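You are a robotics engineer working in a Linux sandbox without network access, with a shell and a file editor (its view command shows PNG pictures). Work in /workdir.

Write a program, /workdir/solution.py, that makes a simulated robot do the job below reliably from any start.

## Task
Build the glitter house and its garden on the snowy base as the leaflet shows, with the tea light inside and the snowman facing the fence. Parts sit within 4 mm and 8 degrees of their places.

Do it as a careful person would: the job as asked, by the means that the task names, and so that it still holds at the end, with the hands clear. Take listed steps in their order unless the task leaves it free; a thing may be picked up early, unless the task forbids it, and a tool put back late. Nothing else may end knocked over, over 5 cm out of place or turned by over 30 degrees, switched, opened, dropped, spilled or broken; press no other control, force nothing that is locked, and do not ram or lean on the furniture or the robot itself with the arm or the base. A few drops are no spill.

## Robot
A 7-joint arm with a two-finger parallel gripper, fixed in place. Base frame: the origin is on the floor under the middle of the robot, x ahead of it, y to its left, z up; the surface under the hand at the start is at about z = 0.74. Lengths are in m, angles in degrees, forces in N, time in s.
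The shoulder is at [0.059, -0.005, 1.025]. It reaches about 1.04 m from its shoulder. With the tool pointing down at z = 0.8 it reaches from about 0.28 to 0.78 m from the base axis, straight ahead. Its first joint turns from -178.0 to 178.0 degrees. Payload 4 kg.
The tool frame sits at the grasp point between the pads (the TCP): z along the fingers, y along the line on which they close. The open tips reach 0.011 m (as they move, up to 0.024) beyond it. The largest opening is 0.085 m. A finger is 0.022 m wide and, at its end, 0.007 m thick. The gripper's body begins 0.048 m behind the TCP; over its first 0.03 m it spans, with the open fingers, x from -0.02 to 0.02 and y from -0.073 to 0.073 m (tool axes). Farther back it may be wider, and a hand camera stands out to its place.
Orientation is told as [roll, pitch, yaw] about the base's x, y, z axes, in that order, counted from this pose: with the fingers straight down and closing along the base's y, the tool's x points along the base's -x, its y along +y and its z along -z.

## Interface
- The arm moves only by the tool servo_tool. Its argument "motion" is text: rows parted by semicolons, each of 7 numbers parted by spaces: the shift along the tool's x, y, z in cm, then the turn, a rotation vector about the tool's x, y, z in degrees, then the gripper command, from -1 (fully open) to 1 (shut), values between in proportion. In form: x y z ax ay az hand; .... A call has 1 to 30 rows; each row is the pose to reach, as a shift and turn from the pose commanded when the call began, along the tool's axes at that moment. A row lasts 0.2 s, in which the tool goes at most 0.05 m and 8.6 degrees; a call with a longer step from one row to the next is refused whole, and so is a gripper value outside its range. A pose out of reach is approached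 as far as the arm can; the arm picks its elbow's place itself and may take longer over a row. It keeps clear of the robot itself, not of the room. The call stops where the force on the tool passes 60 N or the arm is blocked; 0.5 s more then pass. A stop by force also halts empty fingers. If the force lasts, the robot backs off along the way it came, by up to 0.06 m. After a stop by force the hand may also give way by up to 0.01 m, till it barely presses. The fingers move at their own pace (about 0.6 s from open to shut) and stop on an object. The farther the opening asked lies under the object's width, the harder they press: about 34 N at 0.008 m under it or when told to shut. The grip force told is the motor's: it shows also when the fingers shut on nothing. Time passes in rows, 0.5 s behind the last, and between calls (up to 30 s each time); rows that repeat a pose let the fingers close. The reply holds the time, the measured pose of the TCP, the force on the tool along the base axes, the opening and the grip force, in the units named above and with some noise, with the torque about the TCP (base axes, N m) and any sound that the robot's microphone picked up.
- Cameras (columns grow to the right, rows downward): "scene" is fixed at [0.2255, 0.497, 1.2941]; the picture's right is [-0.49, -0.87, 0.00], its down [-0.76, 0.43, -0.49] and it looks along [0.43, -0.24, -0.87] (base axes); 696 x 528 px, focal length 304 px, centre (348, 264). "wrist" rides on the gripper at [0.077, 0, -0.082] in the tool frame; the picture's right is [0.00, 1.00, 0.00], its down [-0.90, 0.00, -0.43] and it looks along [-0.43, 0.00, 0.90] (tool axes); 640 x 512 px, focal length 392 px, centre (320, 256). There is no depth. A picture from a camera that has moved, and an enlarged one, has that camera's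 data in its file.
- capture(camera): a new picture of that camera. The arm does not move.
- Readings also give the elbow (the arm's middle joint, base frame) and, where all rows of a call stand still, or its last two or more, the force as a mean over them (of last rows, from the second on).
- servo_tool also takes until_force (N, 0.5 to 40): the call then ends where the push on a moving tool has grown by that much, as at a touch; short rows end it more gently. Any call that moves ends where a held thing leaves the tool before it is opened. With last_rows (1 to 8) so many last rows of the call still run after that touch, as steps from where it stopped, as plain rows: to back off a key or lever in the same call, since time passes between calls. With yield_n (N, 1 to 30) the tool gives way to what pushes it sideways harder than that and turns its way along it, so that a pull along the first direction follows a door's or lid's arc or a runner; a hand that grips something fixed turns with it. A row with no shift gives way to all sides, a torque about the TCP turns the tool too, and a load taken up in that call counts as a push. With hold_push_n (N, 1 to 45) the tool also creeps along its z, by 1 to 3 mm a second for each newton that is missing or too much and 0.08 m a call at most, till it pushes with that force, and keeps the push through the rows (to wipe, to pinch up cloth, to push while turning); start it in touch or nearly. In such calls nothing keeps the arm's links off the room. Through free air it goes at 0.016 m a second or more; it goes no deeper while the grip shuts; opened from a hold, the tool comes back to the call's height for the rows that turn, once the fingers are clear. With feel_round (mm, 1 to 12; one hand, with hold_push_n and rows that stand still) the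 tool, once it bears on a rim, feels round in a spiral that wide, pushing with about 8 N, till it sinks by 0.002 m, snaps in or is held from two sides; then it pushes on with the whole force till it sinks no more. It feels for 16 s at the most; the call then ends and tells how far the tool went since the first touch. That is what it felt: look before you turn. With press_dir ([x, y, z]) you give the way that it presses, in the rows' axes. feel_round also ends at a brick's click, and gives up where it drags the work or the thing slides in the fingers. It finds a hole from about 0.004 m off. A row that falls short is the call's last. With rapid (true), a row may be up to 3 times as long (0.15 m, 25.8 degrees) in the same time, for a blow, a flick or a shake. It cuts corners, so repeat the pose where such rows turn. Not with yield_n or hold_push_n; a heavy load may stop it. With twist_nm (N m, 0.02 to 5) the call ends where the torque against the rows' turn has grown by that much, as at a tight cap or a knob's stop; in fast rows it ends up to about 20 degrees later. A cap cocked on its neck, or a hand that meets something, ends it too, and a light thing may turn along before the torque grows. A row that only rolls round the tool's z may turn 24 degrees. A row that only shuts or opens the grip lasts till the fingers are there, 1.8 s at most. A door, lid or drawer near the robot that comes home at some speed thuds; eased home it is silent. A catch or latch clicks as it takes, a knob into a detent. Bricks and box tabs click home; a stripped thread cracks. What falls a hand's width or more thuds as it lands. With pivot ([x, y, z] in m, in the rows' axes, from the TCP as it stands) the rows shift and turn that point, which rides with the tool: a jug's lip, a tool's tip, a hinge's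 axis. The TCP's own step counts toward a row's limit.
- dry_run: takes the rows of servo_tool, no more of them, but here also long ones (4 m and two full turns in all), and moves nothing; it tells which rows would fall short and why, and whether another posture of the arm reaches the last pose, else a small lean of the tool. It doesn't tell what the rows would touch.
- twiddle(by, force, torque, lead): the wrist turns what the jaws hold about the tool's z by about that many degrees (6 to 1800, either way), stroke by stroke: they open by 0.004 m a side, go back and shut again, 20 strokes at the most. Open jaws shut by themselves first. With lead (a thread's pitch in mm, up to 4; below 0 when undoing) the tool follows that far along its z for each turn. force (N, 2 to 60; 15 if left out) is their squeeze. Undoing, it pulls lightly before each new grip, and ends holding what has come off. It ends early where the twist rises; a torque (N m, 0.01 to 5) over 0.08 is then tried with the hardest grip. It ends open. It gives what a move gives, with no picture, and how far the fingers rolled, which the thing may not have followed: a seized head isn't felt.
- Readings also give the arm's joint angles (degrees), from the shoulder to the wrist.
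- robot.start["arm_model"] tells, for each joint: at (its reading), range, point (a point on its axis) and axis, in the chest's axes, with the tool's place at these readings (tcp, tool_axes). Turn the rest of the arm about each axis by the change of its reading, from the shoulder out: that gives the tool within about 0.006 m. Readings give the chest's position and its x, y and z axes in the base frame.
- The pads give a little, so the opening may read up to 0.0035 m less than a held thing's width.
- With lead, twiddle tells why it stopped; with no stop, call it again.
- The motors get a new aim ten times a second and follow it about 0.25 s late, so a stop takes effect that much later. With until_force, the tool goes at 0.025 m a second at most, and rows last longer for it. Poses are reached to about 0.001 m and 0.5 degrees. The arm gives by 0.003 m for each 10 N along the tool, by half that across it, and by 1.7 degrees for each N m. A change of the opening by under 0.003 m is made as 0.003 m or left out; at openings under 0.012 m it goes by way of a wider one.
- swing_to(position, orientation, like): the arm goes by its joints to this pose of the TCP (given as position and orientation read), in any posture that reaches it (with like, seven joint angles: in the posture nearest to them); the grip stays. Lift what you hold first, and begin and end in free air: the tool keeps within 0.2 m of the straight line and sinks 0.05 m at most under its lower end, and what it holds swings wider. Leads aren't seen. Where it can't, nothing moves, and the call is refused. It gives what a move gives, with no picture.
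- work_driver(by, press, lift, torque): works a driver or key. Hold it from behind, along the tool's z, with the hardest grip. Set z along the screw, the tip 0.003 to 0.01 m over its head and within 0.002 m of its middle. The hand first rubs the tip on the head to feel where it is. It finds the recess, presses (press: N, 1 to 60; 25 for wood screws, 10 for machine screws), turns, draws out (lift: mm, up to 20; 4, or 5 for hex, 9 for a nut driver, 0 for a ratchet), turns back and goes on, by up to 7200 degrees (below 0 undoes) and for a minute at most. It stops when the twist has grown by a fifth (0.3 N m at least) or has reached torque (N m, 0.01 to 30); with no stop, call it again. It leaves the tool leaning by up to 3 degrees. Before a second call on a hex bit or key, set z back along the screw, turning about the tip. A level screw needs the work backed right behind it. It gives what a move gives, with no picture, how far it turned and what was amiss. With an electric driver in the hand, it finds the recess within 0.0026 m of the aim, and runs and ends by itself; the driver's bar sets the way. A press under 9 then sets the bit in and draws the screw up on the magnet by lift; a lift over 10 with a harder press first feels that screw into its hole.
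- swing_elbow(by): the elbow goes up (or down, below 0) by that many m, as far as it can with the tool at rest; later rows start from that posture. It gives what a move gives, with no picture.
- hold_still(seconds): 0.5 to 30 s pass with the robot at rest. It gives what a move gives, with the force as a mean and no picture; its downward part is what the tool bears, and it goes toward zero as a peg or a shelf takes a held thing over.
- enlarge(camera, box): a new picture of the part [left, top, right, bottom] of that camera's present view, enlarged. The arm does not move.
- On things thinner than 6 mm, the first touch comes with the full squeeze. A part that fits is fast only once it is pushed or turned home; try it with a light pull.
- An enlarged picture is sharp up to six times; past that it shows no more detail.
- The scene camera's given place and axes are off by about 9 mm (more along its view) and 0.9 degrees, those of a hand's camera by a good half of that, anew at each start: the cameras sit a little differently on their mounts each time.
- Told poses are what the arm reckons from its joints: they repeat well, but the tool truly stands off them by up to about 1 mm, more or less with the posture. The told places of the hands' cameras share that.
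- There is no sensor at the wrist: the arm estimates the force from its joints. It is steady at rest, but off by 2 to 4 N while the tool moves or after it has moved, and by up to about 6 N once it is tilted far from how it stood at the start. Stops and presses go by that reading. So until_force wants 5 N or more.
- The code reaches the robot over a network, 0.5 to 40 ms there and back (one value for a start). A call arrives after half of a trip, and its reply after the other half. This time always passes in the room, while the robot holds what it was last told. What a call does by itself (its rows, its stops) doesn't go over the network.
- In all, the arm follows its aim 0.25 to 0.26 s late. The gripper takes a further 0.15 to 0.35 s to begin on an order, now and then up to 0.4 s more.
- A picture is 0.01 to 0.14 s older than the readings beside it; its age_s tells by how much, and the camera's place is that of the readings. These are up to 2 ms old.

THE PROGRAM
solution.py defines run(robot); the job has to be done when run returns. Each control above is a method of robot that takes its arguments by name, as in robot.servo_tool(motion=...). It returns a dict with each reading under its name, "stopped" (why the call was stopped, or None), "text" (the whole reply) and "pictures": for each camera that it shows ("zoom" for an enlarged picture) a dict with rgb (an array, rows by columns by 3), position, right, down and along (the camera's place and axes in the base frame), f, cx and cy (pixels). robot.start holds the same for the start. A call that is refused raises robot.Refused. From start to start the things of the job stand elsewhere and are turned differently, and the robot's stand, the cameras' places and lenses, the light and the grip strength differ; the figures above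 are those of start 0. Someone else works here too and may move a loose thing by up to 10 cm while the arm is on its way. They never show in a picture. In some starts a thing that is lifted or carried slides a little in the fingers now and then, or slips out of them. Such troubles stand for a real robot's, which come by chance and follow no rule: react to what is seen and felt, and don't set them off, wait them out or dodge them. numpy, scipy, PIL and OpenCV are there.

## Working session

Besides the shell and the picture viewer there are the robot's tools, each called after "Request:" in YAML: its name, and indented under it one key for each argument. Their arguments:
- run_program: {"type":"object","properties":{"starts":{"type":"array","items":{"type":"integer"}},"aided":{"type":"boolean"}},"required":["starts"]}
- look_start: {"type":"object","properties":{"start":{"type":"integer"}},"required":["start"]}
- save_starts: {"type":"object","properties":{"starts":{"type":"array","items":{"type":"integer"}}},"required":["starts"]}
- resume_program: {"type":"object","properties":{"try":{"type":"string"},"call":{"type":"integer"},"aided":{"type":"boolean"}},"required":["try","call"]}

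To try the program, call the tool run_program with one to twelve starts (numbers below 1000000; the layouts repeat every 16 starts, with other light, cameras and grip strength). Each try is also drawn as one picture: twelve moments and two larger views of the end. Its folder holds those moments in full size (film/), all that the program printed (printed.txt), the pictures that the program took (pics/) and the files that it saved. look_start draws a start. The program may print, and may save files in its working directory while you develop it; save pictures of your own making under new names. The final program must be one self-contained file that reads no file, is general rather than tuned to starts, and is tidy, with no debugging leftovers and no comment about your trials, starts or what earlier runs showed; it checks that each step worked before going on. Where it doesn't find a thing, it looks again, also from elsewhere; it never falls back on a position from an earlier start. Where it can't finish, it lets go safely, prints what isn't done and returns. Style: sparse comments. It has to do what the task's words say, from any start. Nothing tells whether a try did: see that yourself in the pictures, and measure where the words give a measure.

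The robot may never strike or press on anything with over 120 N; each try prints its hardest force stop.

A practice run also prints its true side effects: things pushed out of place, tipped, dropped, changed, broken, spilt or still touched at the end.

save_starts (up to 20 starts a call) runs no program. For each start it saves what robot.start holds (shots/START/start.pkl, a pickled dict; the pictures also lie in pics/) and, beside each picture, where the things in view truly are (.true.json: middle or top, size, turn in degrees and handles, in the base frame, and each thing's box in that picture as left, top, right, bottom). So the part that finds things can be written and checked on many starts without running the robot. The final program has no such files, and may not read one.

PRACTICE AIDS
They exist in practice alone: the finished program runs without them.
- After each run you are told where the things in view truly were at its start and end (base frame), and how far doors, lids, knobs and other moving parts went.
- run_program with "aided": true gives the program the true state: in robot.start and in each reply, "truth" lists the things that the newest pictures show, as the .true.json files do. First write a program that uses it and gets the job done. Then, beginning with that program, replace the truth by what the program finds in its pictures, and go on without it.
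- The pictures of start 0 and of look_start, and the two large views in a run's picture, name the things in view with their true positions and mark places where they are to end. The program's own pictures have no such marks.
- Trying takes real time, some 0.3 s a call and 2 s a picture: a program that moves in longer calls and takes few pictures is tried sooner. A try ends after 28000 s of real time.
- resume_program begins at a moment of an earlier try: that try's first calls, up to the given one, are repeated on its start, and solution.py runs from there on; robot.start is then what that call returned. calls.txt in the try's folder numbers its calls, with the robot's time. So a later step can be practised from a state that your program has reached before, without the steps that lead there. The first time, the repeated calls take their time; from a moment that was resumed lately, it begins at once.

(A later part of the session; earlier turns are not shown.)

Request:
run_program:
  starts: [304,305,306,307,308,309]
  aided: false

```text
start 304: the program ran to its end; ended at 760 s after 447 calls; force stops 0; side effects: none; picture: runs/026_start304/film.png
truly, at the start (base frame, m): snowy base middle [0.491, 0.458, 0.749], turned -41.0 degrees; picket fence middle [0.192, 0.49, 0.765], turned -43.0 degrees; picket fence middle [0.223, 0.524, 0.765], turned -43.0 degrees; low wall middle [0.255, 0.557, 0.774], turned -43.0 degrees; low wall middle [0.286, 0.591, 0.774], turned -43.0 degrees; door gable middle [0.318, 0.624, 0.792], turned -43.0 degrees; window gable middle [0.349, 0.658, 0.792], turned -43.0 degrees; battery tea light middle [0.281, 0.404, 0.76], turned -148.0 degrees; green tree middle [0.489, 0.164, 0.785], turned -125.0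 degrees; gold tree middle [0.663, 0.22, 0.777], turned -135.0 degrees; blue tree middle [0.357, 0.43, 0.77], turned 43.0 degrees; snowman figure middle [0.645, 0.376, 0.77], turned 165.0 degrees; model lamp post middle [0.39, 0.242, 0.775], turned -78.0 degrees; tiny present middle [0.449, 0.295, 0.754], turned 55.0 degrees; red roof middle [0.693, 0.308, 0.774], turned -54.0 degrees; wall stand middle [0.271, 0.574, 0.749], turned -43.0 degrees
truly, at the end (base frame, m): snowy base middle [0.492, 0.458, 0.749], turned -42.0 degrees; picket fence middle [0.47, 0.4, 0.765], turned -42.0 degrees; picket fence middle [0.4, 0.462, 0.765], turned -41.0 degrees; door gable middle [0.472, 0.473, 0.792], turned -41.0 degrees; green tree middle [0.566, 0.456, 0.791], turned -107.0 degrees; gold tree middle [0.563, 0.405, 0.783], turned -177.0 degrees; blue tree middle [0.453, 0.554, 0.776], turned -3.0 degrees; snowman figure middle [0.51, 0.418, 0.776], turned -41.0 degrees; model lamp post middle [0.415, 0.504, 0.781], turned -120.0 degrees; tiny present middle [0.523, 0.363, 0.76], turned 49.0 degrees; red roof middle [0.491, 0.496, 0.83], turned -41.0 degrees; glitter house leaflet middle [0.632, 0.59, 0.873], turned -45.0 degrees; wall stand middle [0.272, 0.575, 0.749], turned -43.0 degrees
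tea light: it slipped out of the fingers
tea light: it slipped out of the fingers
The house and its garden are built.

start 305: the program ran to its end; ended at 619 s after 366 calls; force stops 0; side effects: none; picture: runs/026_start305/film.png
truly, at the start (base frame, m): snowy base middle [0.406, 0.317, 0.749], turned -136.0 degrees; picket fence middle [0.174, 0.416, 0.765], turned -57.0 degrees; picket fence middle [0.212, 0.441, 0.765], turned -57.0 degrees; low wall middle [0.251, 0.466, 0.774], turned -57.0 degrees; low wall middle [0.29, 0.491, 0.774], turned -57.0 degrees; door gable middle [0.328, 0.516, 0.792], turned -57.0 degrees; window gable middle [0.367, 0.541, 0.792], turned -57.0 degrees; battery tea light middle [0.668, 0.085, 0.76], turned 32.0 degrees; green tree middle [0.524, 0.428, 0.785], turned 0.0 degrees; gold tree middle [0.695, 0.2, 0.777], turned 126.0 degrees; blue tree middle [0.601, 0.16, 0.77], turned 142.0 degrees; snowman figure middle [0.454, 0.172, 0.77], turned 3.0 degrees; model lamp post middle [0.511, 0.166, 0.775], turned 71.0 degrees; tiny present middle [0.568, 0.097, 0.754], turned -59.0 degrees; red roof middle [0.6, 0.267, 0.774], turned 45.0 degrees; white snowman panel middle [0.674, -0.075, 0.793], turned -45.0 degrees
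truly, at the end (base frame, m): snowy base middle [0.406, 0.318, 0.749], turned -136.0 degrees; picket fence middle [0.35, 0.344, 0.765], turned -137.0 degrees; picket fence middle [0.418, 0.41, 0.765], turned -136.0 degrees; door gable middle [0.423, 0.337, 0.792], turned -136.0 degrees; green tree middle [0.398, 0.244, 0.791], turned -2.0 degrees; gold tree middle [0.347, 0.251, 0.783], turned 5.0 degrees; blue tree middle [0.505, 0.347, 0.776], turned 170.0 degrees; snowman figure middle [0.365, 0.303, 0.776], turned -136.0 degrees; model lamp post middle [0.458, 0.39, 0.781], turned 130.0 degrees; tiny present middle [0.309, 0.295, 0.76], turned -137.0 degrees; red roof middle [0.443, 0.315, 0.83], turned -137.0 degrees; wall stand middle [0.272, 0.479, 0.749], turned -57.0 degrees; glitter house leaflet middle [0.631, 0.525, 0.873], turned -45.0 degrees
The house and its garden are built.

start 306: the program ran to its end; ended at 974 s after 520 calls; force stops 0; side effects: none; picture: runs/026_start306/film.png
truly, at the start (base frame, m): snowy base middle [0.472, 0.418, 0.749], turned 140.0 degrees; picket fence middle [0.218, 0.471, 0.765], turned -45.0 degrees; picket fence middle [0.251, 0.504, 0.765], turned -45.0 degrees; low wall middle [0.283, 0.537, 0.774], turned -45.0 degrees; low wall middle [0.315, 0.569, 0.774], turned -45.0 degrees; door gable middle [0.347, 0.602, 0.792], turned -45.0 degrees; window gable middle [0.38, 0.635, 0.792], turned -45.0 degrees; battery tea light middle [0.34, 0.298, 0.76], turned -68.0 degrees; green tree middle [0.613, 0.334, 0.785], turned -9.0 degrees; gold tree middle [0.427, 0.285, 0.777], turned 113.0 degrees; blue tree middle [0.503, 0.14, 0.77], turned -19.0 degrees; snowman figure middle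 [0.438, 0.228, 0.77], turned 130.0 degrees; model lamp post middle [0.538, 0.201, 0.775], turned 115.0 degrees; tiny present middle [0.26, 0.407, 0.754], turned -23.0 degrees; red roof middle [0.753, 0.297, 0.774], turned -63.0 degrees; wall stand middle [0.299, 0.553, 0.749], turned -45.0 degrees
truly, at the end (base frame, m): snowy base middle [0.473, 0.419, 0.749], turned 140.0 degrees; picket fence middle [0.493, 0.477, 0.765], turned 140.0 degrees; picket fence middle [0.565, 0.417, 0.765], turned -40.0 degrees; green tree middle [0.399, 0.418, 0.791], turned -64.0 degrees; gold tree middle [0.4, 0.469, 0.783], turned 47.0 degrees; blue tree middle [0.514, 0.325, 0.776], turned 1.0 degrees; snowman figure middle [0.454, 0.459, 0.776], turned 141.0 degrees; model lamp post middle [0.55, 0.375, 0.781], turned 135.0 degrees; tiny present middle [0.439, 0.513, 0.76], turned 50.0 degrees; red roof middle [0.474, 0.381, 0.83], turned -40.0 degrees; glitter house leaflet middle [0.617, 0.61, 0.873], turned -44.0 degrees; wall stand middle [0.301, 0.553, 0.749], turned -44.0 degrees
door gable: it slipped out of the fingers
gold tree: it slipped out of the fingers
gold tree: it slipped out of the fingers
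The house and its garden are built.

start 307: the program ran to its end; ended at 609 s after 364 calls; force stops 0; side effects: none; picture: runs/026_start307/film.png
truly, at the start (base frame, m): snowy base middle [0.518, 0.397, 0.749], turned -43.0 degrees; picket fence middle [0.277, 0.4, 0.765], turned -39.0 degrees; picket fence middle [0.306, 0.436, 0.765], turned -39.0 degrees; low wall middle [0.335, 0.471, 0.774], turned -39.0 degrees; low wall middle [0.364, 0.507, 0.774], turned -39.0 degrees; door gable middle [0.394, 0.543, 0.792], turned -39.0 degrees; window gable middle [0.423, 0.578, 0.792], turned -39.0 degrees; battery tea light middle [0.351, 0.289, 0.76], turned -79.0 degrees; green tree middle [0.574, 0.088, 0.785], turned 111.0 degrees; gold tree middle [0.579, 0.005, 0.777], turned 110.0 degrees; blue tree middle [0.518, 0.188, 0.77], turned 165.0 degrees; snowman figure middle [0.515, 0.105, 0.77], turned 144.0 degrees; model lamp post middle [0.623, 0.052, 0.775], turned -88.0 degrees; tiny present middle [0.857, 0.269, 0.754], turned -133.0 degrees; red roof middle [0.66, 0.242, 0.774], turned -150.0 degrees; wall stand middle [0.35, 0.489, 0.749], turned -39.0 degrees
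truly, at the end (base frame, m): snowy base middle [0.519, 0.397, 0.749], turned -43.0 degrees; picket fence middle [0.495, 0.34, 0.765], turned -43.0 degrees; picket fence middle [0.427, 0.403, 0.765], turned -43.0 degrees; low wall middle [0.498, 0.456, 0.774], turned -133.0 degrees; door gable middle [0.5, 0.413, 0.792], turned -43.0 degrees; green tree middle [0.593, 0.394, 0.791], turned 143.0 degrees; gold tree middle [0.589, 0.343, 0.783], turned 67.0 degrees; blue tree middle [0.482, 0.494, 0.776], turned 122.0 degrees; snowman figure middle [0.536, 0.357, 0.776], turned -42.0 degrees; model lamp post middle [0.443, 0.445, 0.781], turned 64.0 degrees; tiny present middle [0.548, 0.302, 0.76], turned 137.0 degrees; red roof middle [0.521, 0.436, 0.83], turned -43.0 degrees; glitter house leaflet middle [0.68, 0.538, 0.873], turned -42.0 degrees; wall stand middle [0.35, 0.49, 0.749], turned -39.0 degrees
The house and its garden are built.

start 308: the program ran to its end; ended at 647 s after 377 calls; force stops 0; side effects: none; picture: runs/026_start308/film.png
truly, at the start (base frame, m): snowy base middle [0.436, 0.406, 0.749], turned -47.0 degrees; picket fence middle [0.161, 0.462, 0.765], turned -58.0 degrees; picket fence middle [0.2, 0.487, 0.765], turned -58.0 degrees; low wall middle [0.239, 0.511, 0.774], turned -58.0 degrees; low wall middle [0.278, 0.536, 0.774], turned -58.0 degrees; door gable middle [0.317, 0.56, 0.792], turned -58.0 degrees; window gable middle [0.356, 0.585, 0.792], turned -58.0 degrees; battery tea light middle [0.5, 0.225, 0.76], turned -117.0 degrees; green tree middle [0.552, 0.292, 0.785], turned 155.0 degrees; gold tree middle [0.646, 0.383, 0.777], turned 43.0 degrees; blue tree middle [0.313, 0.29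, 0.77], turned 110.0 degrees; snowman figure middle [0.594, 0.152, 0.77], turned 65.0 degrees; model lamp post middle [0.257, 0.378, 0.775], turned 73.0 degrees; tiny present middle [0.547, 0.094, 0.754], turned -47.0 degrees; red roof middle [0.754, 0.294, 0.774], turned 114.0 degrees; wall stand middle [0.259, 0.524, 0.749], turned -58.0 degrees
truly, at the end (base frame, m): snowy base middle [0.435, 0.405, 0.749], turned -47.0 degrees; picket fence middle [0.407, 0.349, 0.765], turned -47.0 degrees; picket fence middle [0.343, 0.418, 0.765], turned -47.0 degrees; door gable middle [0.416, 0.422, 0.792], turned -47.0 degrees; green tree middle [0.508, 0.397, 0.791], turned 168.0 degrees; gold tree middle [0.5, 0.346, 0.783], turned 11.0 degrees; blue tree middle [0.406, 0.503, 0.776], turned 62.0 degrees; snowman figure middle [0.448, 0.363, 0.776], turned -47.0 degrees; model lamp post middle [0.363, 0.458, 0.781], turned 26.0 degrees; tiny present middle [0.456, 0.308, 0.76], turned -48.0 degrees; red roof middle [0.439, 0.443, 0.83], turned 132.0 degrees; wall stand middle [0.257, 0.522, 0.749], turned -58.0 degrees; glitter house leaflet middle [0.636, 0.59, 0.873], turned -45.0 degrees
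fence: it slipped out of the fingers
The house and its garden are built.

start 309: the program ran to its end; ended at 614 s after 364 calls; force stops 0; side effects: none; picture: runs/026_start309/film.png
truly, at the start (base frame, m): snowy base middle [0.479, 0.466, 0.749], turned -44.0 degrees; picket fence middle [0.237, 0.511, 0.765], turned -49.0 degrees; picket fence middle [0.271, 0.542, 0.765], turned -49.0 degrees; low wall middle [0.306, 0.572, 0.774], turned -49.0 degrees; low wall middle [0.341, 0.602, 0.774], turned -49.0 degrees; door gable middle [0.375, 0.633, 0.792], turned -49.0 degrees; window gable middle [0.41, 0.663, 0.792], turned -49.0 degrees; battery tea light middle [0.541, 0.305, 0.76], turned 130.0 degrees; green tree middle [0.516, 0.24, 0.785], turned 63.0 degrees; gold tree middle [0.429, 0.31, 0.777], turned 31.0 degrees; blue tree middle [0.751, 0.28, 0.77], turned 170.0 degrees; snowman figure middle [0.336, 0.411, 0.77], turned 123.0 degrees; model lamp post middle [0.621, 0.274, 0.775], turned 98.0 degrees; tiny present middle [0.596, 0.088, 0.754], turned 55.0 degrees; red roof middle [0.681, 0.359, 0.774], turned 34.0 degrees; wall stand middle [0.323, 0.587, 0.749], turned -49.0 degrees
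truly, at the end (base frame, m): snowy base middle [0.48, 0.467, 0.749], turned -44.0 degrees; picket fence middle [0.456, 0.41, 0.765], turned -44.0 degrees; picket fence middle [0.388, 0.476, 0.765], turned -44.0 degrees; door gable middle [0.461, 0.483, 0.792], turned -44.0 degrees; green tree middle [0.554, 0.462, 0.791], turned 79.0 degrees; gold tree middle [0.549, 0.411, 0.783], turned -13.0 degrees; blue tree middle [0.447, 0.563, 0.776], turned 111.0 degrees; snowman figure middle [0.497, 0.426, 0.776], turned -45.0 degrees; model lamp post middle [0.406, 0.516, 0.781], turned 54.0 degrees; tiny present middle [0.507, 0.371, 0.76], turned 136.0 degrees; red roof middle [0.482, 0.505, 0.83], turned 136.0 degrees; glitter house leaflet middle [0.667, 0.625, 0.873], turned -45.0 degrees; wall stand middle [0.324, 0.587, 0.749], turned -49.0 degrees
The house and its garden are built.
```

```bash
cd /workdir; cp solution.py dev/final_1.py; ls runs/026_start304 runs/026_start304/film; ls runs/026_start304/pics | wc -l; head -30 runs/026_start304/calls.txt | cut -c1-200
```

```text
runs/026_start304:
calls.txt
film
film.png
pics
printed.txt
solution.py

runs/026_start304/film:
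00_0s.png
01_30s.png
02_72s.png
03_111s.png
04_142s.png
05_187s.png
06_235s.png
07_297s.png
08_367s.png
09_514s.png
10_637s.png
11_760s.png
266
1 4.9 s swing_to
2 4.9 s capture
3 7.7 s servo_tool
4 7.7 s capture
5 9.4 s servo_tool
6 9.4 s capture
7 11.4 s servo_tool
8 11.4 s capture
9 13.3 s servo_tool
10 13.3 s capture
11 15.0 s servo_tool
12 15.0 s capture
13 22.3 s servo_tool
14 25.2 s servo_tool
15 25.2 s capture
16 29.9 s servo_tool
17 29.9 s capture
18 34.1 s servo_tool
19 34.1 s capture
20 54.0 s servo_tool
21 54.0 s capture
22 54.9 s servo_tool
23 56.4 s servo_tool
24 56.4 s capture
25 57.2 s servo_tool
26 57.9 s servo_tool
27 59.6 s servo_tool
28 61.5 s servo_tool
29 63.4 s servo_tool
30 64.7 s servo_tool
```

View /workdir/runs/026_start304/film.png

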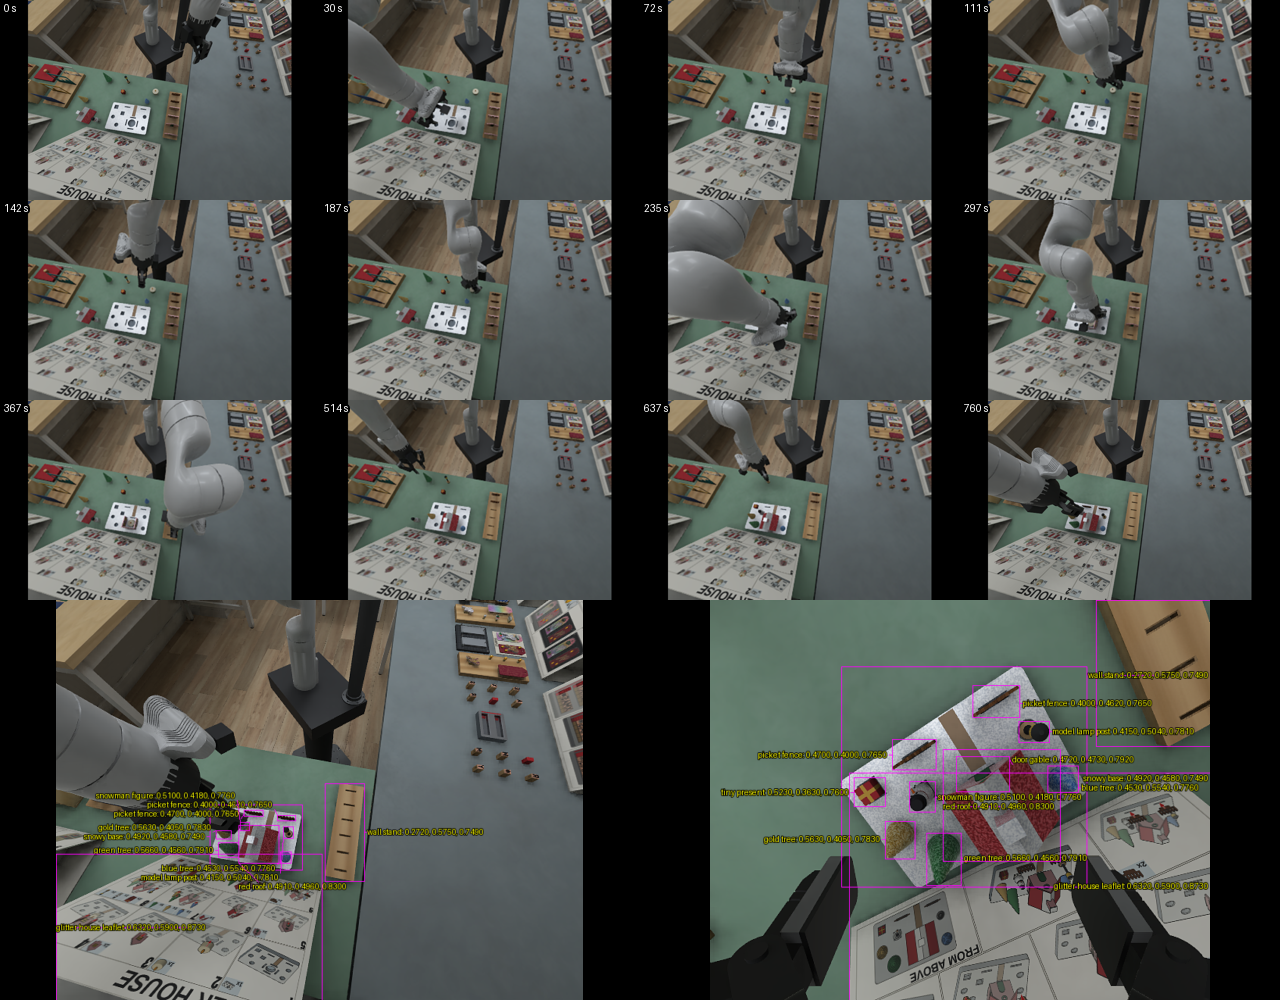

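View /workdir/runs/026_start306/film.png

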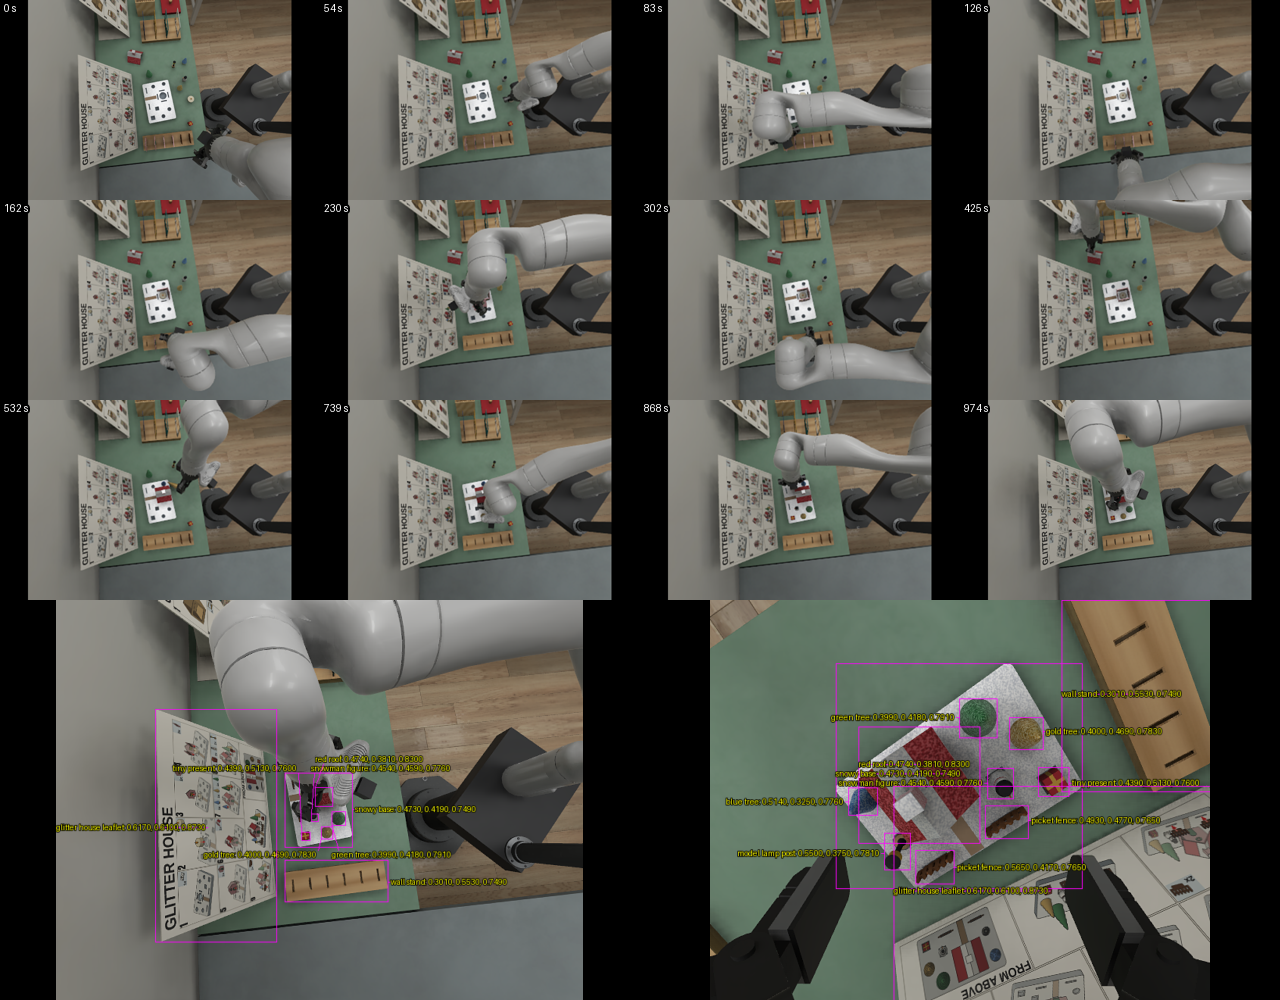

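```bash
cd /workdir; cat > dev/score.py <<'EOF'
"""stdin: lines 'START name x y z turn; ...' in a compact form (first entry = base)."""
import sys, numpy as np
S={'fence':([(-72,-58),(22,-58)],765,180),'door':([(-25,-2)],792,360),'win':([(-25,58)],792,180),'wall':([(-55.5,28),(5.5,28)],774,90),
   'green':([(56,48)],791,0),'gold':([(88,8)],783,0),'blue':([(-92,46)],776,0),'snow':([(40,-18)],776,360),'lamp':([(-88,-16)],781,0),
   'pres':([(86,-50)],760,90),'roof':([(-25,28)],830,180),'tea':([(-25,28)],767,0)}
for line in sys.stdin:
    if not line.strip(): continue
    s,rest=line.split(None,1); items=[i.split() for i in rest.split(';')]
    bx,by,bt=map(float,items[0]); c,sn=np.cos(np.radians(bt)),np.sin(np.radians(bt)); out=[]
    for n,x,y,z,*t in items[1:]:
        dx,dy=float(x)-bx,float(y)-by; p=np.array([c*dx+sn*dy,-sn*dx+c*dy]); seats,zz,f=S[n]
        d=min(np.hypot(*(p-q)) for q in np.array(seats)); a=((float(t[0])-bt+f/2)%f-f/2) if f else 0
        out.append((np.hypot(d,float(z)-zz),abs(a),n))
    w=max(out); wa=max(out,key=lambda o:o[1])
    print(s,len(out),'parts; worst %.1f mm (%s), %.0f deg (%s)'%(w[0],w[2],wa[1],wa[2]))
EOF
python3 dev/score.py <<'EOF'
304 492 458 -42;fence 470 400 765 -42;fence 400 462 765 -41;door 472 473 792 -41;green 566 456 791;gold 563 405 783;blue 453 554 776;snow 510 418 776 -41;lamp 415 504 781;pres 523 363 760 49;roof 491 496 830 -41
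305 406 318 -136;fence 350 344 765 -137;fence 418 410 765 -136;door 423 337 792 -136;green 398 244 791;gold 347 251 783;blue 505 347 776;snow 365 303 776 -136;lamp 458 390 781;pres 309 295 760 -137;roof 443 315 830 -137
306 473 419 140;fence 493 477 765 140;fence 565 417 765 -40;green 399 418 791;gold 400 469 783;blue 514 325 776;snow 454 459 776 141;lamp 550 375 781;pres 439 513 760 50;roof 474 381 830 -40
307 519 397 -43;fence 495 340 765 -43;fence 427 403 765 -43;wall 498 456 774 -133;door 500 413 792 -43;green 593 394 791;gold 589 343 783;blue 482 494 776;snow 536 357 776 -42;lamp 443 445 781;pres 548 302 760 137;roof 521 436 830 -43
308 435 405 -47;fence 407 349 765 -47;fence 343 418 765 -47;door 416 422 792 -47;green 508 397 791;gold 500 346 783;blue 406 503 776;snow 448 363 776 -47;lamp 363 458 781;pres 456 308 760 -48;roof 439 443 830 132
309 480 467 -44;fence 456 410 765 -44;fence 388 476 765 -44;door 461 483 792 -44;green 554 462 791;gold 549 411 783;blue 447 563 776;snow 497 426 776 -45;lamp 406 516 781;pres 507 371 760 136;roof 482 505 830 136
EOF
cat dev/hook.py
```

```text
304 10 parts; worst 1.4 mm (blue), 1 deg (fence)
305 10 parts; worst 2.0 mm (blue), 1 deg (fence)
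306 9 parts; worst 0.8 mm (lamp), 1 deg (snow)
307 11 parts; worst 1.9 mm (roof), 1 deg (snow)
308 10 parts; worst 1.2 mm (snow), 1 deg (pres)
309 10 parts; worst 1.6 mm (blue), 1 deg (snow)


# ======== development overlay (not part of the final program)
import time as _time, pickle as _pickle, traceback as _tb
_NAMES={'battery tea light':'tea light','picket fence':'fence','snowman figure':'snowman','model lamp post':'lamp post','tiny present':'present','red roof':'roof','snowy base':'base','wall stand':'rack'}
_LOG=open('dev.txt','w'); _VIEWS=[]; _CALLS=[]; _B=[]; _FINDS=[]
_DROP={'names':(),'seed':0,'at':None,'done':set(),'span':(0.5,11),'go_on':False}
def _p(*a): print(*a,file=_LOG,flush=True)
def _f(v,n=1): return '['+' '.join(f'{x:.{n}f}' for x in np.ravel(v))+']'
class _Robot:
    def __init__(s,r): s.r=r; s.start=r.start; s.Refused=r.Refused; s.n=0; s.truth=r.start.get('truth',[]); s.t=0
    def call(s,k,**a):
        s.n+=1; o=getattr(s.r,k)(**a); s.truth=o.get('truth',s.truth); s.t=o.get('time',s.t)
        _CALLS.append((s.n,k,{x:o.get(x) for x in ('time','position','orientation','contact_force','opening','finger_force','joint angles','elbow','stopped')},o.get('truth'),o['text'][:300] if k=='swing_elbow' else ''))
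        if o.get('stopped'): _p(f'      #{s.n} {"touch" if "as much as" in o["stopped"] else "STOP "+o["stopped"][:70]} F',_f(o.get('contact_force',0)))
        return o
    def __getattr__(s,k):
        def g(**a):
            b=_B[0]
            if k=='servo_tool' and b.load is not None and _DROP['at'] is not None:
                rows=[r.split() for r in a['motion'].split(';')]; j=int(_DROP['at']/.2); _DROP['at']-=.2*len(rows)
                if j<len(rows):
                    _DROP['at']=None; _DROP['done'].add(b.load); h=rows[0][6]; rows=rows[:j+3]
                    for r in rows[j:]: r[6]='%.3f'%max(float(h)-2*.014/.085,-1)
                    s.call(k,motion='; '.join(' '.join(r) for r in rows+rows[-1:]*2))
                    o=s.call(k,motion='; '.join(['0 0 0 0 0 0 '+h]*4)); _p(f'   DROP #{s.n} at',_f(apply(inverse(b.bench.base.pose),np.array(o['position']))*1000,0)); return dict(o,stopped='left the tool')
            return s.call(k,**a)
        return g
def _err(b,t):
    c=[u for u in b.robot.truth if _NAMES.get(u['name'],u['name'])==t.name]
    if not c or t.local is None: return '-'
    m=apply(t.pose,t.shape.middle*(0,0,1)); u=min(c,key=lambda u:norm(u['centre']-m))
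    k=360/t.shape.folds
    return _f((m-u['centre'])*1000)+f" yaw {0 if k==15 or t.tilt>30 else (yaw_of(t.pose)-u['yaw']+k/2)%k-k/2:.1f} tilt {t.tilt:.1f}/{u.get('tilt')}"
def _wrap(cls,name,after):
    f=getattr(cls,name)
    def g(self,*a,**k):
        t=_time.process_time()
        try: o=f(self,*a,**k)
        except Setback as e: _p(f'   !{name}: {e}'); raise
        except Exception as e: _p('   !!',_tb.format_exc()[-400:]); raise
        after(self,o,_time.process_time()-t,*a); return o
    setattr(cls,name,g)
def _look(s,o,t): _VIEWS.append((s.robot.n,o.hand[0].pose,s.arm.opening,[(x.name,x.pose) for x in s.bench.things()] if s.bench else [],s.robot.truth,s.load and (s.load.name,s.load.local))); o.n=s.robot.n
_wrap(Builder,'look',_look)
_wrap(Builder,'survey',lambda s,o,t:_p(f'survey #{s.robot.n} {t:.0f}s mount',_f(s.camera.mount[:3,3]*1000),'lost',[p.name for p in s.bench.lost],'leaflet',s.bench.leaflet is not None,_err(s,s.bench.base)))
_wrap(Builder,'approach',lambda s,o,t,part,*a:_p(f'{part.name} #{s.robot.n} t={s.robot.t:.0f} q {_Q[0]:.2f}',o and f'lean {angle((part.pose@o[0].tool)[:3,2],-Z):.0f} {"RESCUE"+_f(o[0].grip.centre*1000,0) if o[0].grip.cost>=5 else ""} to {"seat" if o[1][0] in s.bench.seats[part] else "stand" if o[1][0].pose[2,2]>.9 else "bed"}',_err(s,part)))
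def _closed(s,o,t,part,h):
    _p(f'   close {o} q {_Q[0]:.2f} {s.arm.asked*1000:.1f}/{s.arm.opening*1000:.1f}/{h.grip.width*1000:.1f} {s.arm.squeeze}N',_err(s,part))
    _DROP['at']=_DROP['rng'].uniform(*_DROP['span']) if part.name in _DROP['names'] and part not in _DROP['done'] else None
_wrap(Builder,'close_on',_closed)
_wrap(Builder,'recheck_base',lambda s,o,t,*a:o or _p(f'   base? #{s.robot.n}',_err(s,s.bench.base)))
_wrap(Builder,'check',lambda s,o,t,part,*a:_p(f'   sits {s.bench.seated(part)} q {_Q[0]:.2f}',_err(s,part)))
_wrap(Builder,'search',lambda s,o,t,part,*a:_p(f'   search #{s.robot.n} cpu {t:.0f} q {o:.2f} at',_f(apply(inverse(s.bench.base.pose),part.middle)*1000,0),_err(s,part)))
_wrap(Builder,'put_in',lambda s,o,t,*a:_p(f'   in #{s.robot.n} lean {angle(s.arm.pose[:3,2],-Z):.0f} off %.1f %.1f'%tuple(np.multiply(s.load.off(o.pose),(1000,1)))))
_wrap(Builder,'move',lambda *a:0); _wrap(Builder,'put_down',lambda *a:0); _wrap(Builder,'inspect',lambda s,*a:_p(f'inspected #{s.robot.n}'))
_Q=[0]
for _n in ('wiggle','feel_round'): _wrap(Builder,_n,lambda s,o,t,_n=_n:_p(f'   {_n} #{s.robot.n}'))
_wrap(Builder,'refind',lambda s,o,t,h:_p(f'   refound {h.name} #{s.robot.n}',_err(s,h)))
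_wrap(Bench,'match',lambda s,o,t,*a:_Q.__setitem__(0,o))
_wrap(Bench,'confirm',lambda s,o,t,th,*a:o or _p(f'   confirm fails {th.name} #{_B[0].robot.n} {_Q[0]:.2f}'))
_wrap(Bench,'amiss',lambda s,o,t,*a:o and _p('   amiss',[p.name for p in o]))
_wrap(Bench,'find',lambda s,o,t,part,views,places,*a:_B[0].robot.n>30 and (_FINDS.append((s.parts.index(part),[v.n for v in views],places.mean(0),len(places),o,part.pose if o else None)),_p(f'     find {part.name} #{views[-1].n} {t:.0f}s {o:.2f}',_err(_B[0],part) if o else '')))
_fit=fit; _S=[]
def fit(*a,**k): o=_fit(*a,**k); _S.append(o); return o
_ml=Builder.measure_load
def _measure(s,view,*a,**k):
    b=s.load.pose; _S.clear(); _ml(s,view,*a,**k); y=s.arm.pose[:3,1]; R=np.c_[unit(np.cross(y,Z)),y,Z]
    _p(f'   load #{s.robot.n} s {_S[0]:.2f}/{max(_S):.2f} moved',_f((s.load.pose[:3,3]-b[:3,3])@R*1000),_f(rotvec(s.load.pose[:3,:3]@b[:3,:3].T)@R),'err',_err(s,s.load))
Builder.measure_load=_measure
_undone=Builder.undone; _SKIP=[]; _build=Builder.build; _survey=Builder.survey
def _go_on(s):
    while True:
        try: return _build(s)
        except Setback as e:
            if not _DROP['go_on'] or s.bench is None or not s.undone(): raise
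            _p('GIVE UP',e); _SKIP.append(s.undone()[0]); Builder.survey=lambda s:0
            if s.bench.parts.index(_SKIP[-1])<5: _SKIP.append(s.bench.parts[5])
Builder.undone=lambda s:[p for p in _undone(s) if p not in _SKIP]
Builder.build=_go_on
_run=run
def run(robot):
    r=_Robot(robot); t=_time.time(); i=Builder.__init__; _DROP['rng']=np.random.default_rng(_DROP['seed']+int(abs(robot.start['position'][0])*1e4))
    def init(s,x): i(s,x); _B.append(s)
    Builder.__init__=init
    try: _run(r)
    finally:
        _p(f'end #{r.n} sim {r.t:.0f}s real {_time.time()-t:.0f}s cpu {_time.process_time():.0f}s')
        b=_B[0]; _pickle.dump((_VIEWS,b.camera.mount,b.camera.gain),open('views.pkl','wb')); _pickle.dump(_CALLS,open('calls.pkl','wb')); _pickle.dump(_FINDS,open('finds.pkl','wb'))
_wrap(Builder,'sound',lambda s,o,t,*a:_p(f'   sounded #{s.robot.n}',_err(s,s.load)))
_do=Builder.draw_out
def _draw(s):
    p=s.arm.pose; _do(s)
    if s.arm.pose is not p: _p(f'   drew out #{s.robot.n}',_f((s.arm.pose-p)[:3,3]*1000,0))
Builder.draw_out=_draw
```

```bash
cd /workdir; sed -n '55,182p' runs/025_start232/dev.txt | cut -c1-170 | grep -v '^   hindr' | head -110
```

```text
   !put_in: it slipped out of the fingers
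   !move: it slipped out of the fingers
     find blue tree #216 0s 0.86 [-0.4 -0.3 0.0] yaw 0.0 tilt 0.0/0
     find blue tree #225 0s 0.86 [-0.4 -0.2 0.0] yaw 0.0 tilt 0.0/0
   amiss ['fence']
     find fence #216 0s 0.78 [-0.3 0.2 -0.5] yaw -0.2 tilt 0.0/0
   search #225 cpu 3 q 0.86 at [-106 20 48] [-0.4 -0.2 0.0] yaw 0.0 tilt 0.0/0
blue tree #228 t=402 q 0.73 lean 0  to seat [-0.2 0.0 0.0] yaw 0.0 tilt 0.0/0
   close True q 0.39 15.3/18.3/18.7 7.3N [-0.3 0.1 -1.0] yaw 0.0 tilt 0.0/0
   load #237 s 0.90/0.90 moved [0.3 0.9 0.4] [0.2 -0.2 -0.0] err [-0.9 0.0 -0.9] yaw 0.0 tilt 0.3/1
   load #241 s 0.92/0.92 moved [0.3 0.3 0.1] [0.3 -0.2 -0.0] err [-0.7 -0.3 -0.3] yaw 0.0 tilt 0.2/0
   load #245 s 0.91/0.92 moved [0.3 -0.1 -0.7] [0.2 -0.3 -0.0] err [-0.0 -0.4 -1.2] yaw 0.0 tilt 0.2/1
   in #245 lean 1 off 1.2 0.2
   sits True q 0.91 [-0.4 -0.2 1.0] yaw 0.0 tilt 0.0/0
inspected #260
gold tree #263 t=467 q 0.84 lean 10  to seat [-1.4 -0.2 -0.5] yaw 0.0 tilt 0.0/0
   close True q 0.67 17.1/20.9/20.5 10.2N [-1.4 -0.8 -0.5] yaw 0.0 tilt 0.0/0
   load #272 s 0.57/0.59 moved [0.1 -0.6 -0.4] [0.2 -0.2 -0.0] err [-1.0 -1.3 -1.3] yaw 0.0 tilt 0.2/0
   load #275 s 0.54/0.54 moved [0.1 0.1 -0.3] [0.2 -0.1 -0.0] err [-0.6 -0.5 -1.6] yaw 0.0 tilt 0.4/0
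      #276 STOP stopped in row 7: the held thing left the tool; the commanded pose is  F [0.1 0.2 -0.1]
   !put_in: it slipped out of the fingers
   !move: it slipped out of the fingers
     find gold tree #287 0s 0.85 [-0.1 -0.8 -0.5] yaw 0.0 tilt 0.0/0
     find gold tree #297 0s 0.85 [-0.2 -0.9 -0.5] yaw 0.0 tilt 0.0/0
   search #297 cpu 2 q 0.85 at [75 17 55] [-0.2 -0.9 -0.5] yaw 0.0 tilt 0.0/0
gold tree #302 t=549 q 0.83 lean 0  to seat [-0.2 -1.3 -0.5] yaw 0.0 tilt 0.0/0
   close True q 0.77 17.1/20.9/20.5 10.5N [-0.1 -1.2 -0.5] yaw 0.0 tilt 0.0/1
   load #311 s 0.81/0.81 moved [0.2 0.9 -0.3] [0.7 -0.1 0.0] err [-0.6 -0.6 -0.8] yaw 0.0 tilt 0.9/1
   load #314 s 0.84/0.84 moved [0.2 0.6 0.4] [0.3 -0.1 0.0] err [-0.3 -0.3 -0.6] yaw 0.0 tilt 0.4/1
   DROP #317 at [86 -1 100]
   !put_in: it slipped out of the fingers
   !move: it slipped out of the fingers
     find gold tree #329 0s 0.85 [-0.7 -0.6 -0.5] yaw 0.0 tilt 0.0/0
     find gold tree #340 0s 0.84 [-0.7 -0.6 -0.5] yaw 0.0 tilt 0.0/0
   search #340 cpu 3 q 0.84 at [87 -7 55] [-0.7 -0.6 -0.5] yaw 0.0 tilt 0.0/0
gold tree #343 t=630 q 0.84 lean 0  to seat [-0.7 -0.7 -0.5] yaw 0.0 tilt 0.0/0
   close True q 0.74 17.1/20.3/20.5 9.9N [0.7 -1.3 -0.5] yaw 0.0 tilt 0.0/1
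   load #352 s 0.53/0.57 moved [0.4 -0.3 0.3] [0.6 -0.3 0.0] err [-0.5 -0.4 -0.5] yaw 0.0 tilt 0.5/1
   load #355 s 0.59/0.59 moved [0.1 0.1 -0.5] [0.3 -0.1 0.0] err [-0.7 -0.1 -0.7] yaw 0.0 tilt 0.5/1
   load #359 s 0.65/0.65 moved [0.2 -0.1 0.1] [0.1 -0.2 0.0] err [-0.3 -0.2 -0.6] yaw 0.0 tilt 0.2/0
   in #359 lean 1 off 1.2 0.2
   sits True q 0.87 [0.1 -0.1 0.5] yaw 0.0 tilt 0.0/0
inspected #375
green tree #377 t=689 q 0.89 lean 0  to seat [-1.9 -0.4 0.0] yaw 0.0 tilt 0.0/0
   close True q 0.80 19.9/23.2/23.3 7.4N [-0.6 -0.9 -1.0] yaw 0.0 tilt 0.0/1
      #384 STOP stopped in row 13: the held thing left the tool; the commanded pose is F [-0.1 0.3 -0.8]
   !put_in: it slipped out of the fingers
   !move: it slipped out of the fingers
     find green tree #396 0s 0.83 [-0.8 -0.2 0.0] yaw 0.0 tilt 0.0/0
     find green tree #407 0s 0.84 [-0.8 -0.1 0.0] yaw 0.0 tilt 0.0/0
   search #407 cpu 3 q 0.84 at [7 -118 45] [-0.8 -0.1 0.0] yaw 0.0 tilt 0.0/0
green tree #410 t=761 q 0.81 lean 0  to seat [-0.5 -0.2 0.0] yaw 0.0 tilt 0.0/0
   close True q 0.76 19.9/23.2/23.3 8.0N [-0.3 -0.0 -1.0] yaw 0.0 tilt 0.0/0
   load #418 s 0.84/0.84 moved [0.3 -0.4 -0.6] [0.6 -0.1 0.0] err [-0.9 -0.1 -1.8] yaw 0.0 tilt 0.6/1
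   load #421 s 0.77/0.77 moved [0.2 0.1 -0.2] [0.1 -0.1 0.0] err [-0.8 -0.9 -1.2] yaw 0.0 tilt 0.0/0
   DROP #424 at [57 42 130]
   !put_in: it slipped out of the fingers
   !move: it slipped out of the fingers
     find green tree #437 2s 0.71 [-0.4 -0.2 1.0] yaw 0.0 tilt 0.0/0
     find green tree #448 5s 0.57 [-0.4 -0.2 1.0] yaw 0.0 tilt 0.0/0
   search #448 cpu 10 q 0.57 at [56 48 52] [-0.4 -0.2 1.0] yaw 0.0 tilt 0.0/0
green tree #448 t=837 q 0.86 None [-0.4 -0.2 1.0] yaw 0.0 tilt 0.0/0
inspected #458
present #461 t=877 q 0.76 lean 0  to seat [-0.4 -0.2 -0.4] yaw 0.2 tilt 0.0/0
   close True q 0.73 15.0/20.0/20.0 18.6N [-0.5 -1.1 -0.4] yaw -0.7 tilt 0.0/0
   load #471 s 0.94/0.94 moved [0.2 -0.0 -1.1] [-0.0 -0.1 0.0] err [0.4 -1.1 -1.7] yaw -0.5 tilt 0.1/0
   load #474 s 0.96/0.96 moved [0.0 0.2 -0.8] [-0.0 0.0 -0.0] err [0.4 -0.8 -2.1] yaw -0.5 tilt 0.4/0
      #476 touch F [-0.2 0.6 0.8]
   load #477 s 0.94/0.94 moved [-0.0 0.1 0.1] [-0.0 0.1 -0.0] err [0.3 -1.0 -2.2] yaw -0.5 tilt 0.2/0
   wiggle #478
   load #480 s 0.93/0.93 moved [-0.0 -0.1 0.1] [0.0 0.1 0.0] err [0.5 -0.9 -2.1] yaw 0.2 tilt 0.2/0
   in #480 lean 0 off 3.2 0.6
   sits True q 0.79 [-0.0 -0.0 0.6] yaw 0.5 tilt 0.0/0
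snowman #487 t=920 q 0.61 lean 0  to seat [-0.7 0.0 0.0] yaw 2.1 tilt 0.0/0
   close True q 0.44 19.4/24.4/24.4 13.2N [0.3 0.7 -1.0] yaw 2.3 tilt 0.0/0
   load #497 s 0.69/0.70 moved [0.5 -0.0 0.9] [0.6 -0.3 0.3] err [1.1 -0.2 0.0] yaw 2.9 tilt 0.7/0
   load #501 s 0.70/0.70 moved [0.3 -0.2 -0.4] [-0.1 -0.2 0.7] err [0.7 -0.0 -0.2] yaw 3.4 tilt 0.1/1
   DROP #504 at [32 -21 127]
   !put_in: it slipped out of the fingers
   !move: it slipped out of the fingers
     find snowman #515 6s 0.58 [-0.9 -0.3 0.0] yaw -1.0 tilt 0.0/0
     find snowman #526 15s 0.60 [-0.7 -0.2 -1.4] yaw -0.6 tilt 0.7/0
   search #526 cpu 23 q 0.60 at [33 -12 47] [-0.7 -0.2 -1.4] yaw -0.6 tilt 0.7/0
snowman #529 t=1024 q 0.63 lean 1  to seat [-1.2 -0.4 -1.4] yaw 1.3 tilt 0.7/0
   close True q 0.50 19.4/24.4/24.4 12.2N [-1.6 -1.1 -2.4] yaw 2.4 tilt 0.7/0
   load #537 s 0.79/0.79 moved [0.1 -0.4 0.4] [0.4 -0.1 0.1] err [-0.9 -0.4 -2.0] yaw 2.3 tilt 0.4/0
   load #541 s 0.73/0.73 moved [0.0 -0.2 -1.2] [-0.2 -0.0 0.6] err [-1.7 0.1 -2.5] yaw 3.0 tilt 0.3/1
      #543 touch F [0.1 1.1 2.0]
   load #544 s 0.73/0.73 moved [-0.0 -0.2 0.7] [-0.5 0.1 0.9] err [-1.3 -0.4 -1.8] yaw 3.6 tilt 0.4/1
   wiggle #545
   load #547 s 0.70/0.71 moved [0.1 0.1 -0.6] [0.2 -0.1 0.9] err [-1.6 0.2 -2.8] yaw 4.3 tilt 0.5/2
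   in #547 lean 1 off 1.8 1.7
   sits True q 0.72 [-0.7 -0.8 1.0] yaw 0.6 tilt 0.0/0
inspected #561
lamp post #564 t=1088 q 0.79 lean 0  to seat [-1.1 -0.1 -0.5] yaw 0.0 tilt 0.0/0
   close True q 0.78 10.6/15.7/15.6 16.5N [-1.2 -0.3 -0.5] yaw 0.0 tilt 0.0/1
   load #574 s 0.94/0.94 moved [0.7 -0.0 1.1] [0.3 -0.6 0.0] err [-0.3 -0.9 -1.1] yaw 0.0 tilt 0.5/1
   load #578 s 0.90/0.90 moved [-0.0 -0.0 -0.4] [0.2 0.0 -0.0] err [-1.8 -0.8 -2.3] yaw 0.0 tilt 0.2/1
   DROP #581 at [-68 -13 168]
   !put_in: it slipped out of the fingers
   !move: it slipped out of the fingers
     find lamp post #592 2s 0.63 [-1.1 0.3 2.0] yaw 0.0 tilt 89.5/87
     find lamp post #601 3s 0.73 [-0.8 0.4 -1.7] yaw 0.0 tilt 86.4/87
   amiss ['fence']
     find fence #592 2s 0.74 [0.4 0.0 -0.5] yaw -0.2 tilt 0.0/0
   search #601 cpu 10 q 0.73 at [-65 -31 23] [-0.8 0.4 -1.7] yaw 0.0 tilt 86.4/87
   !approach: the hand has no room or reach to take it
   !move: the hand has no room or reach to take it
   !approach: the hand has no room or reach to take it
   !move: the hand has no room or reach to take it
```

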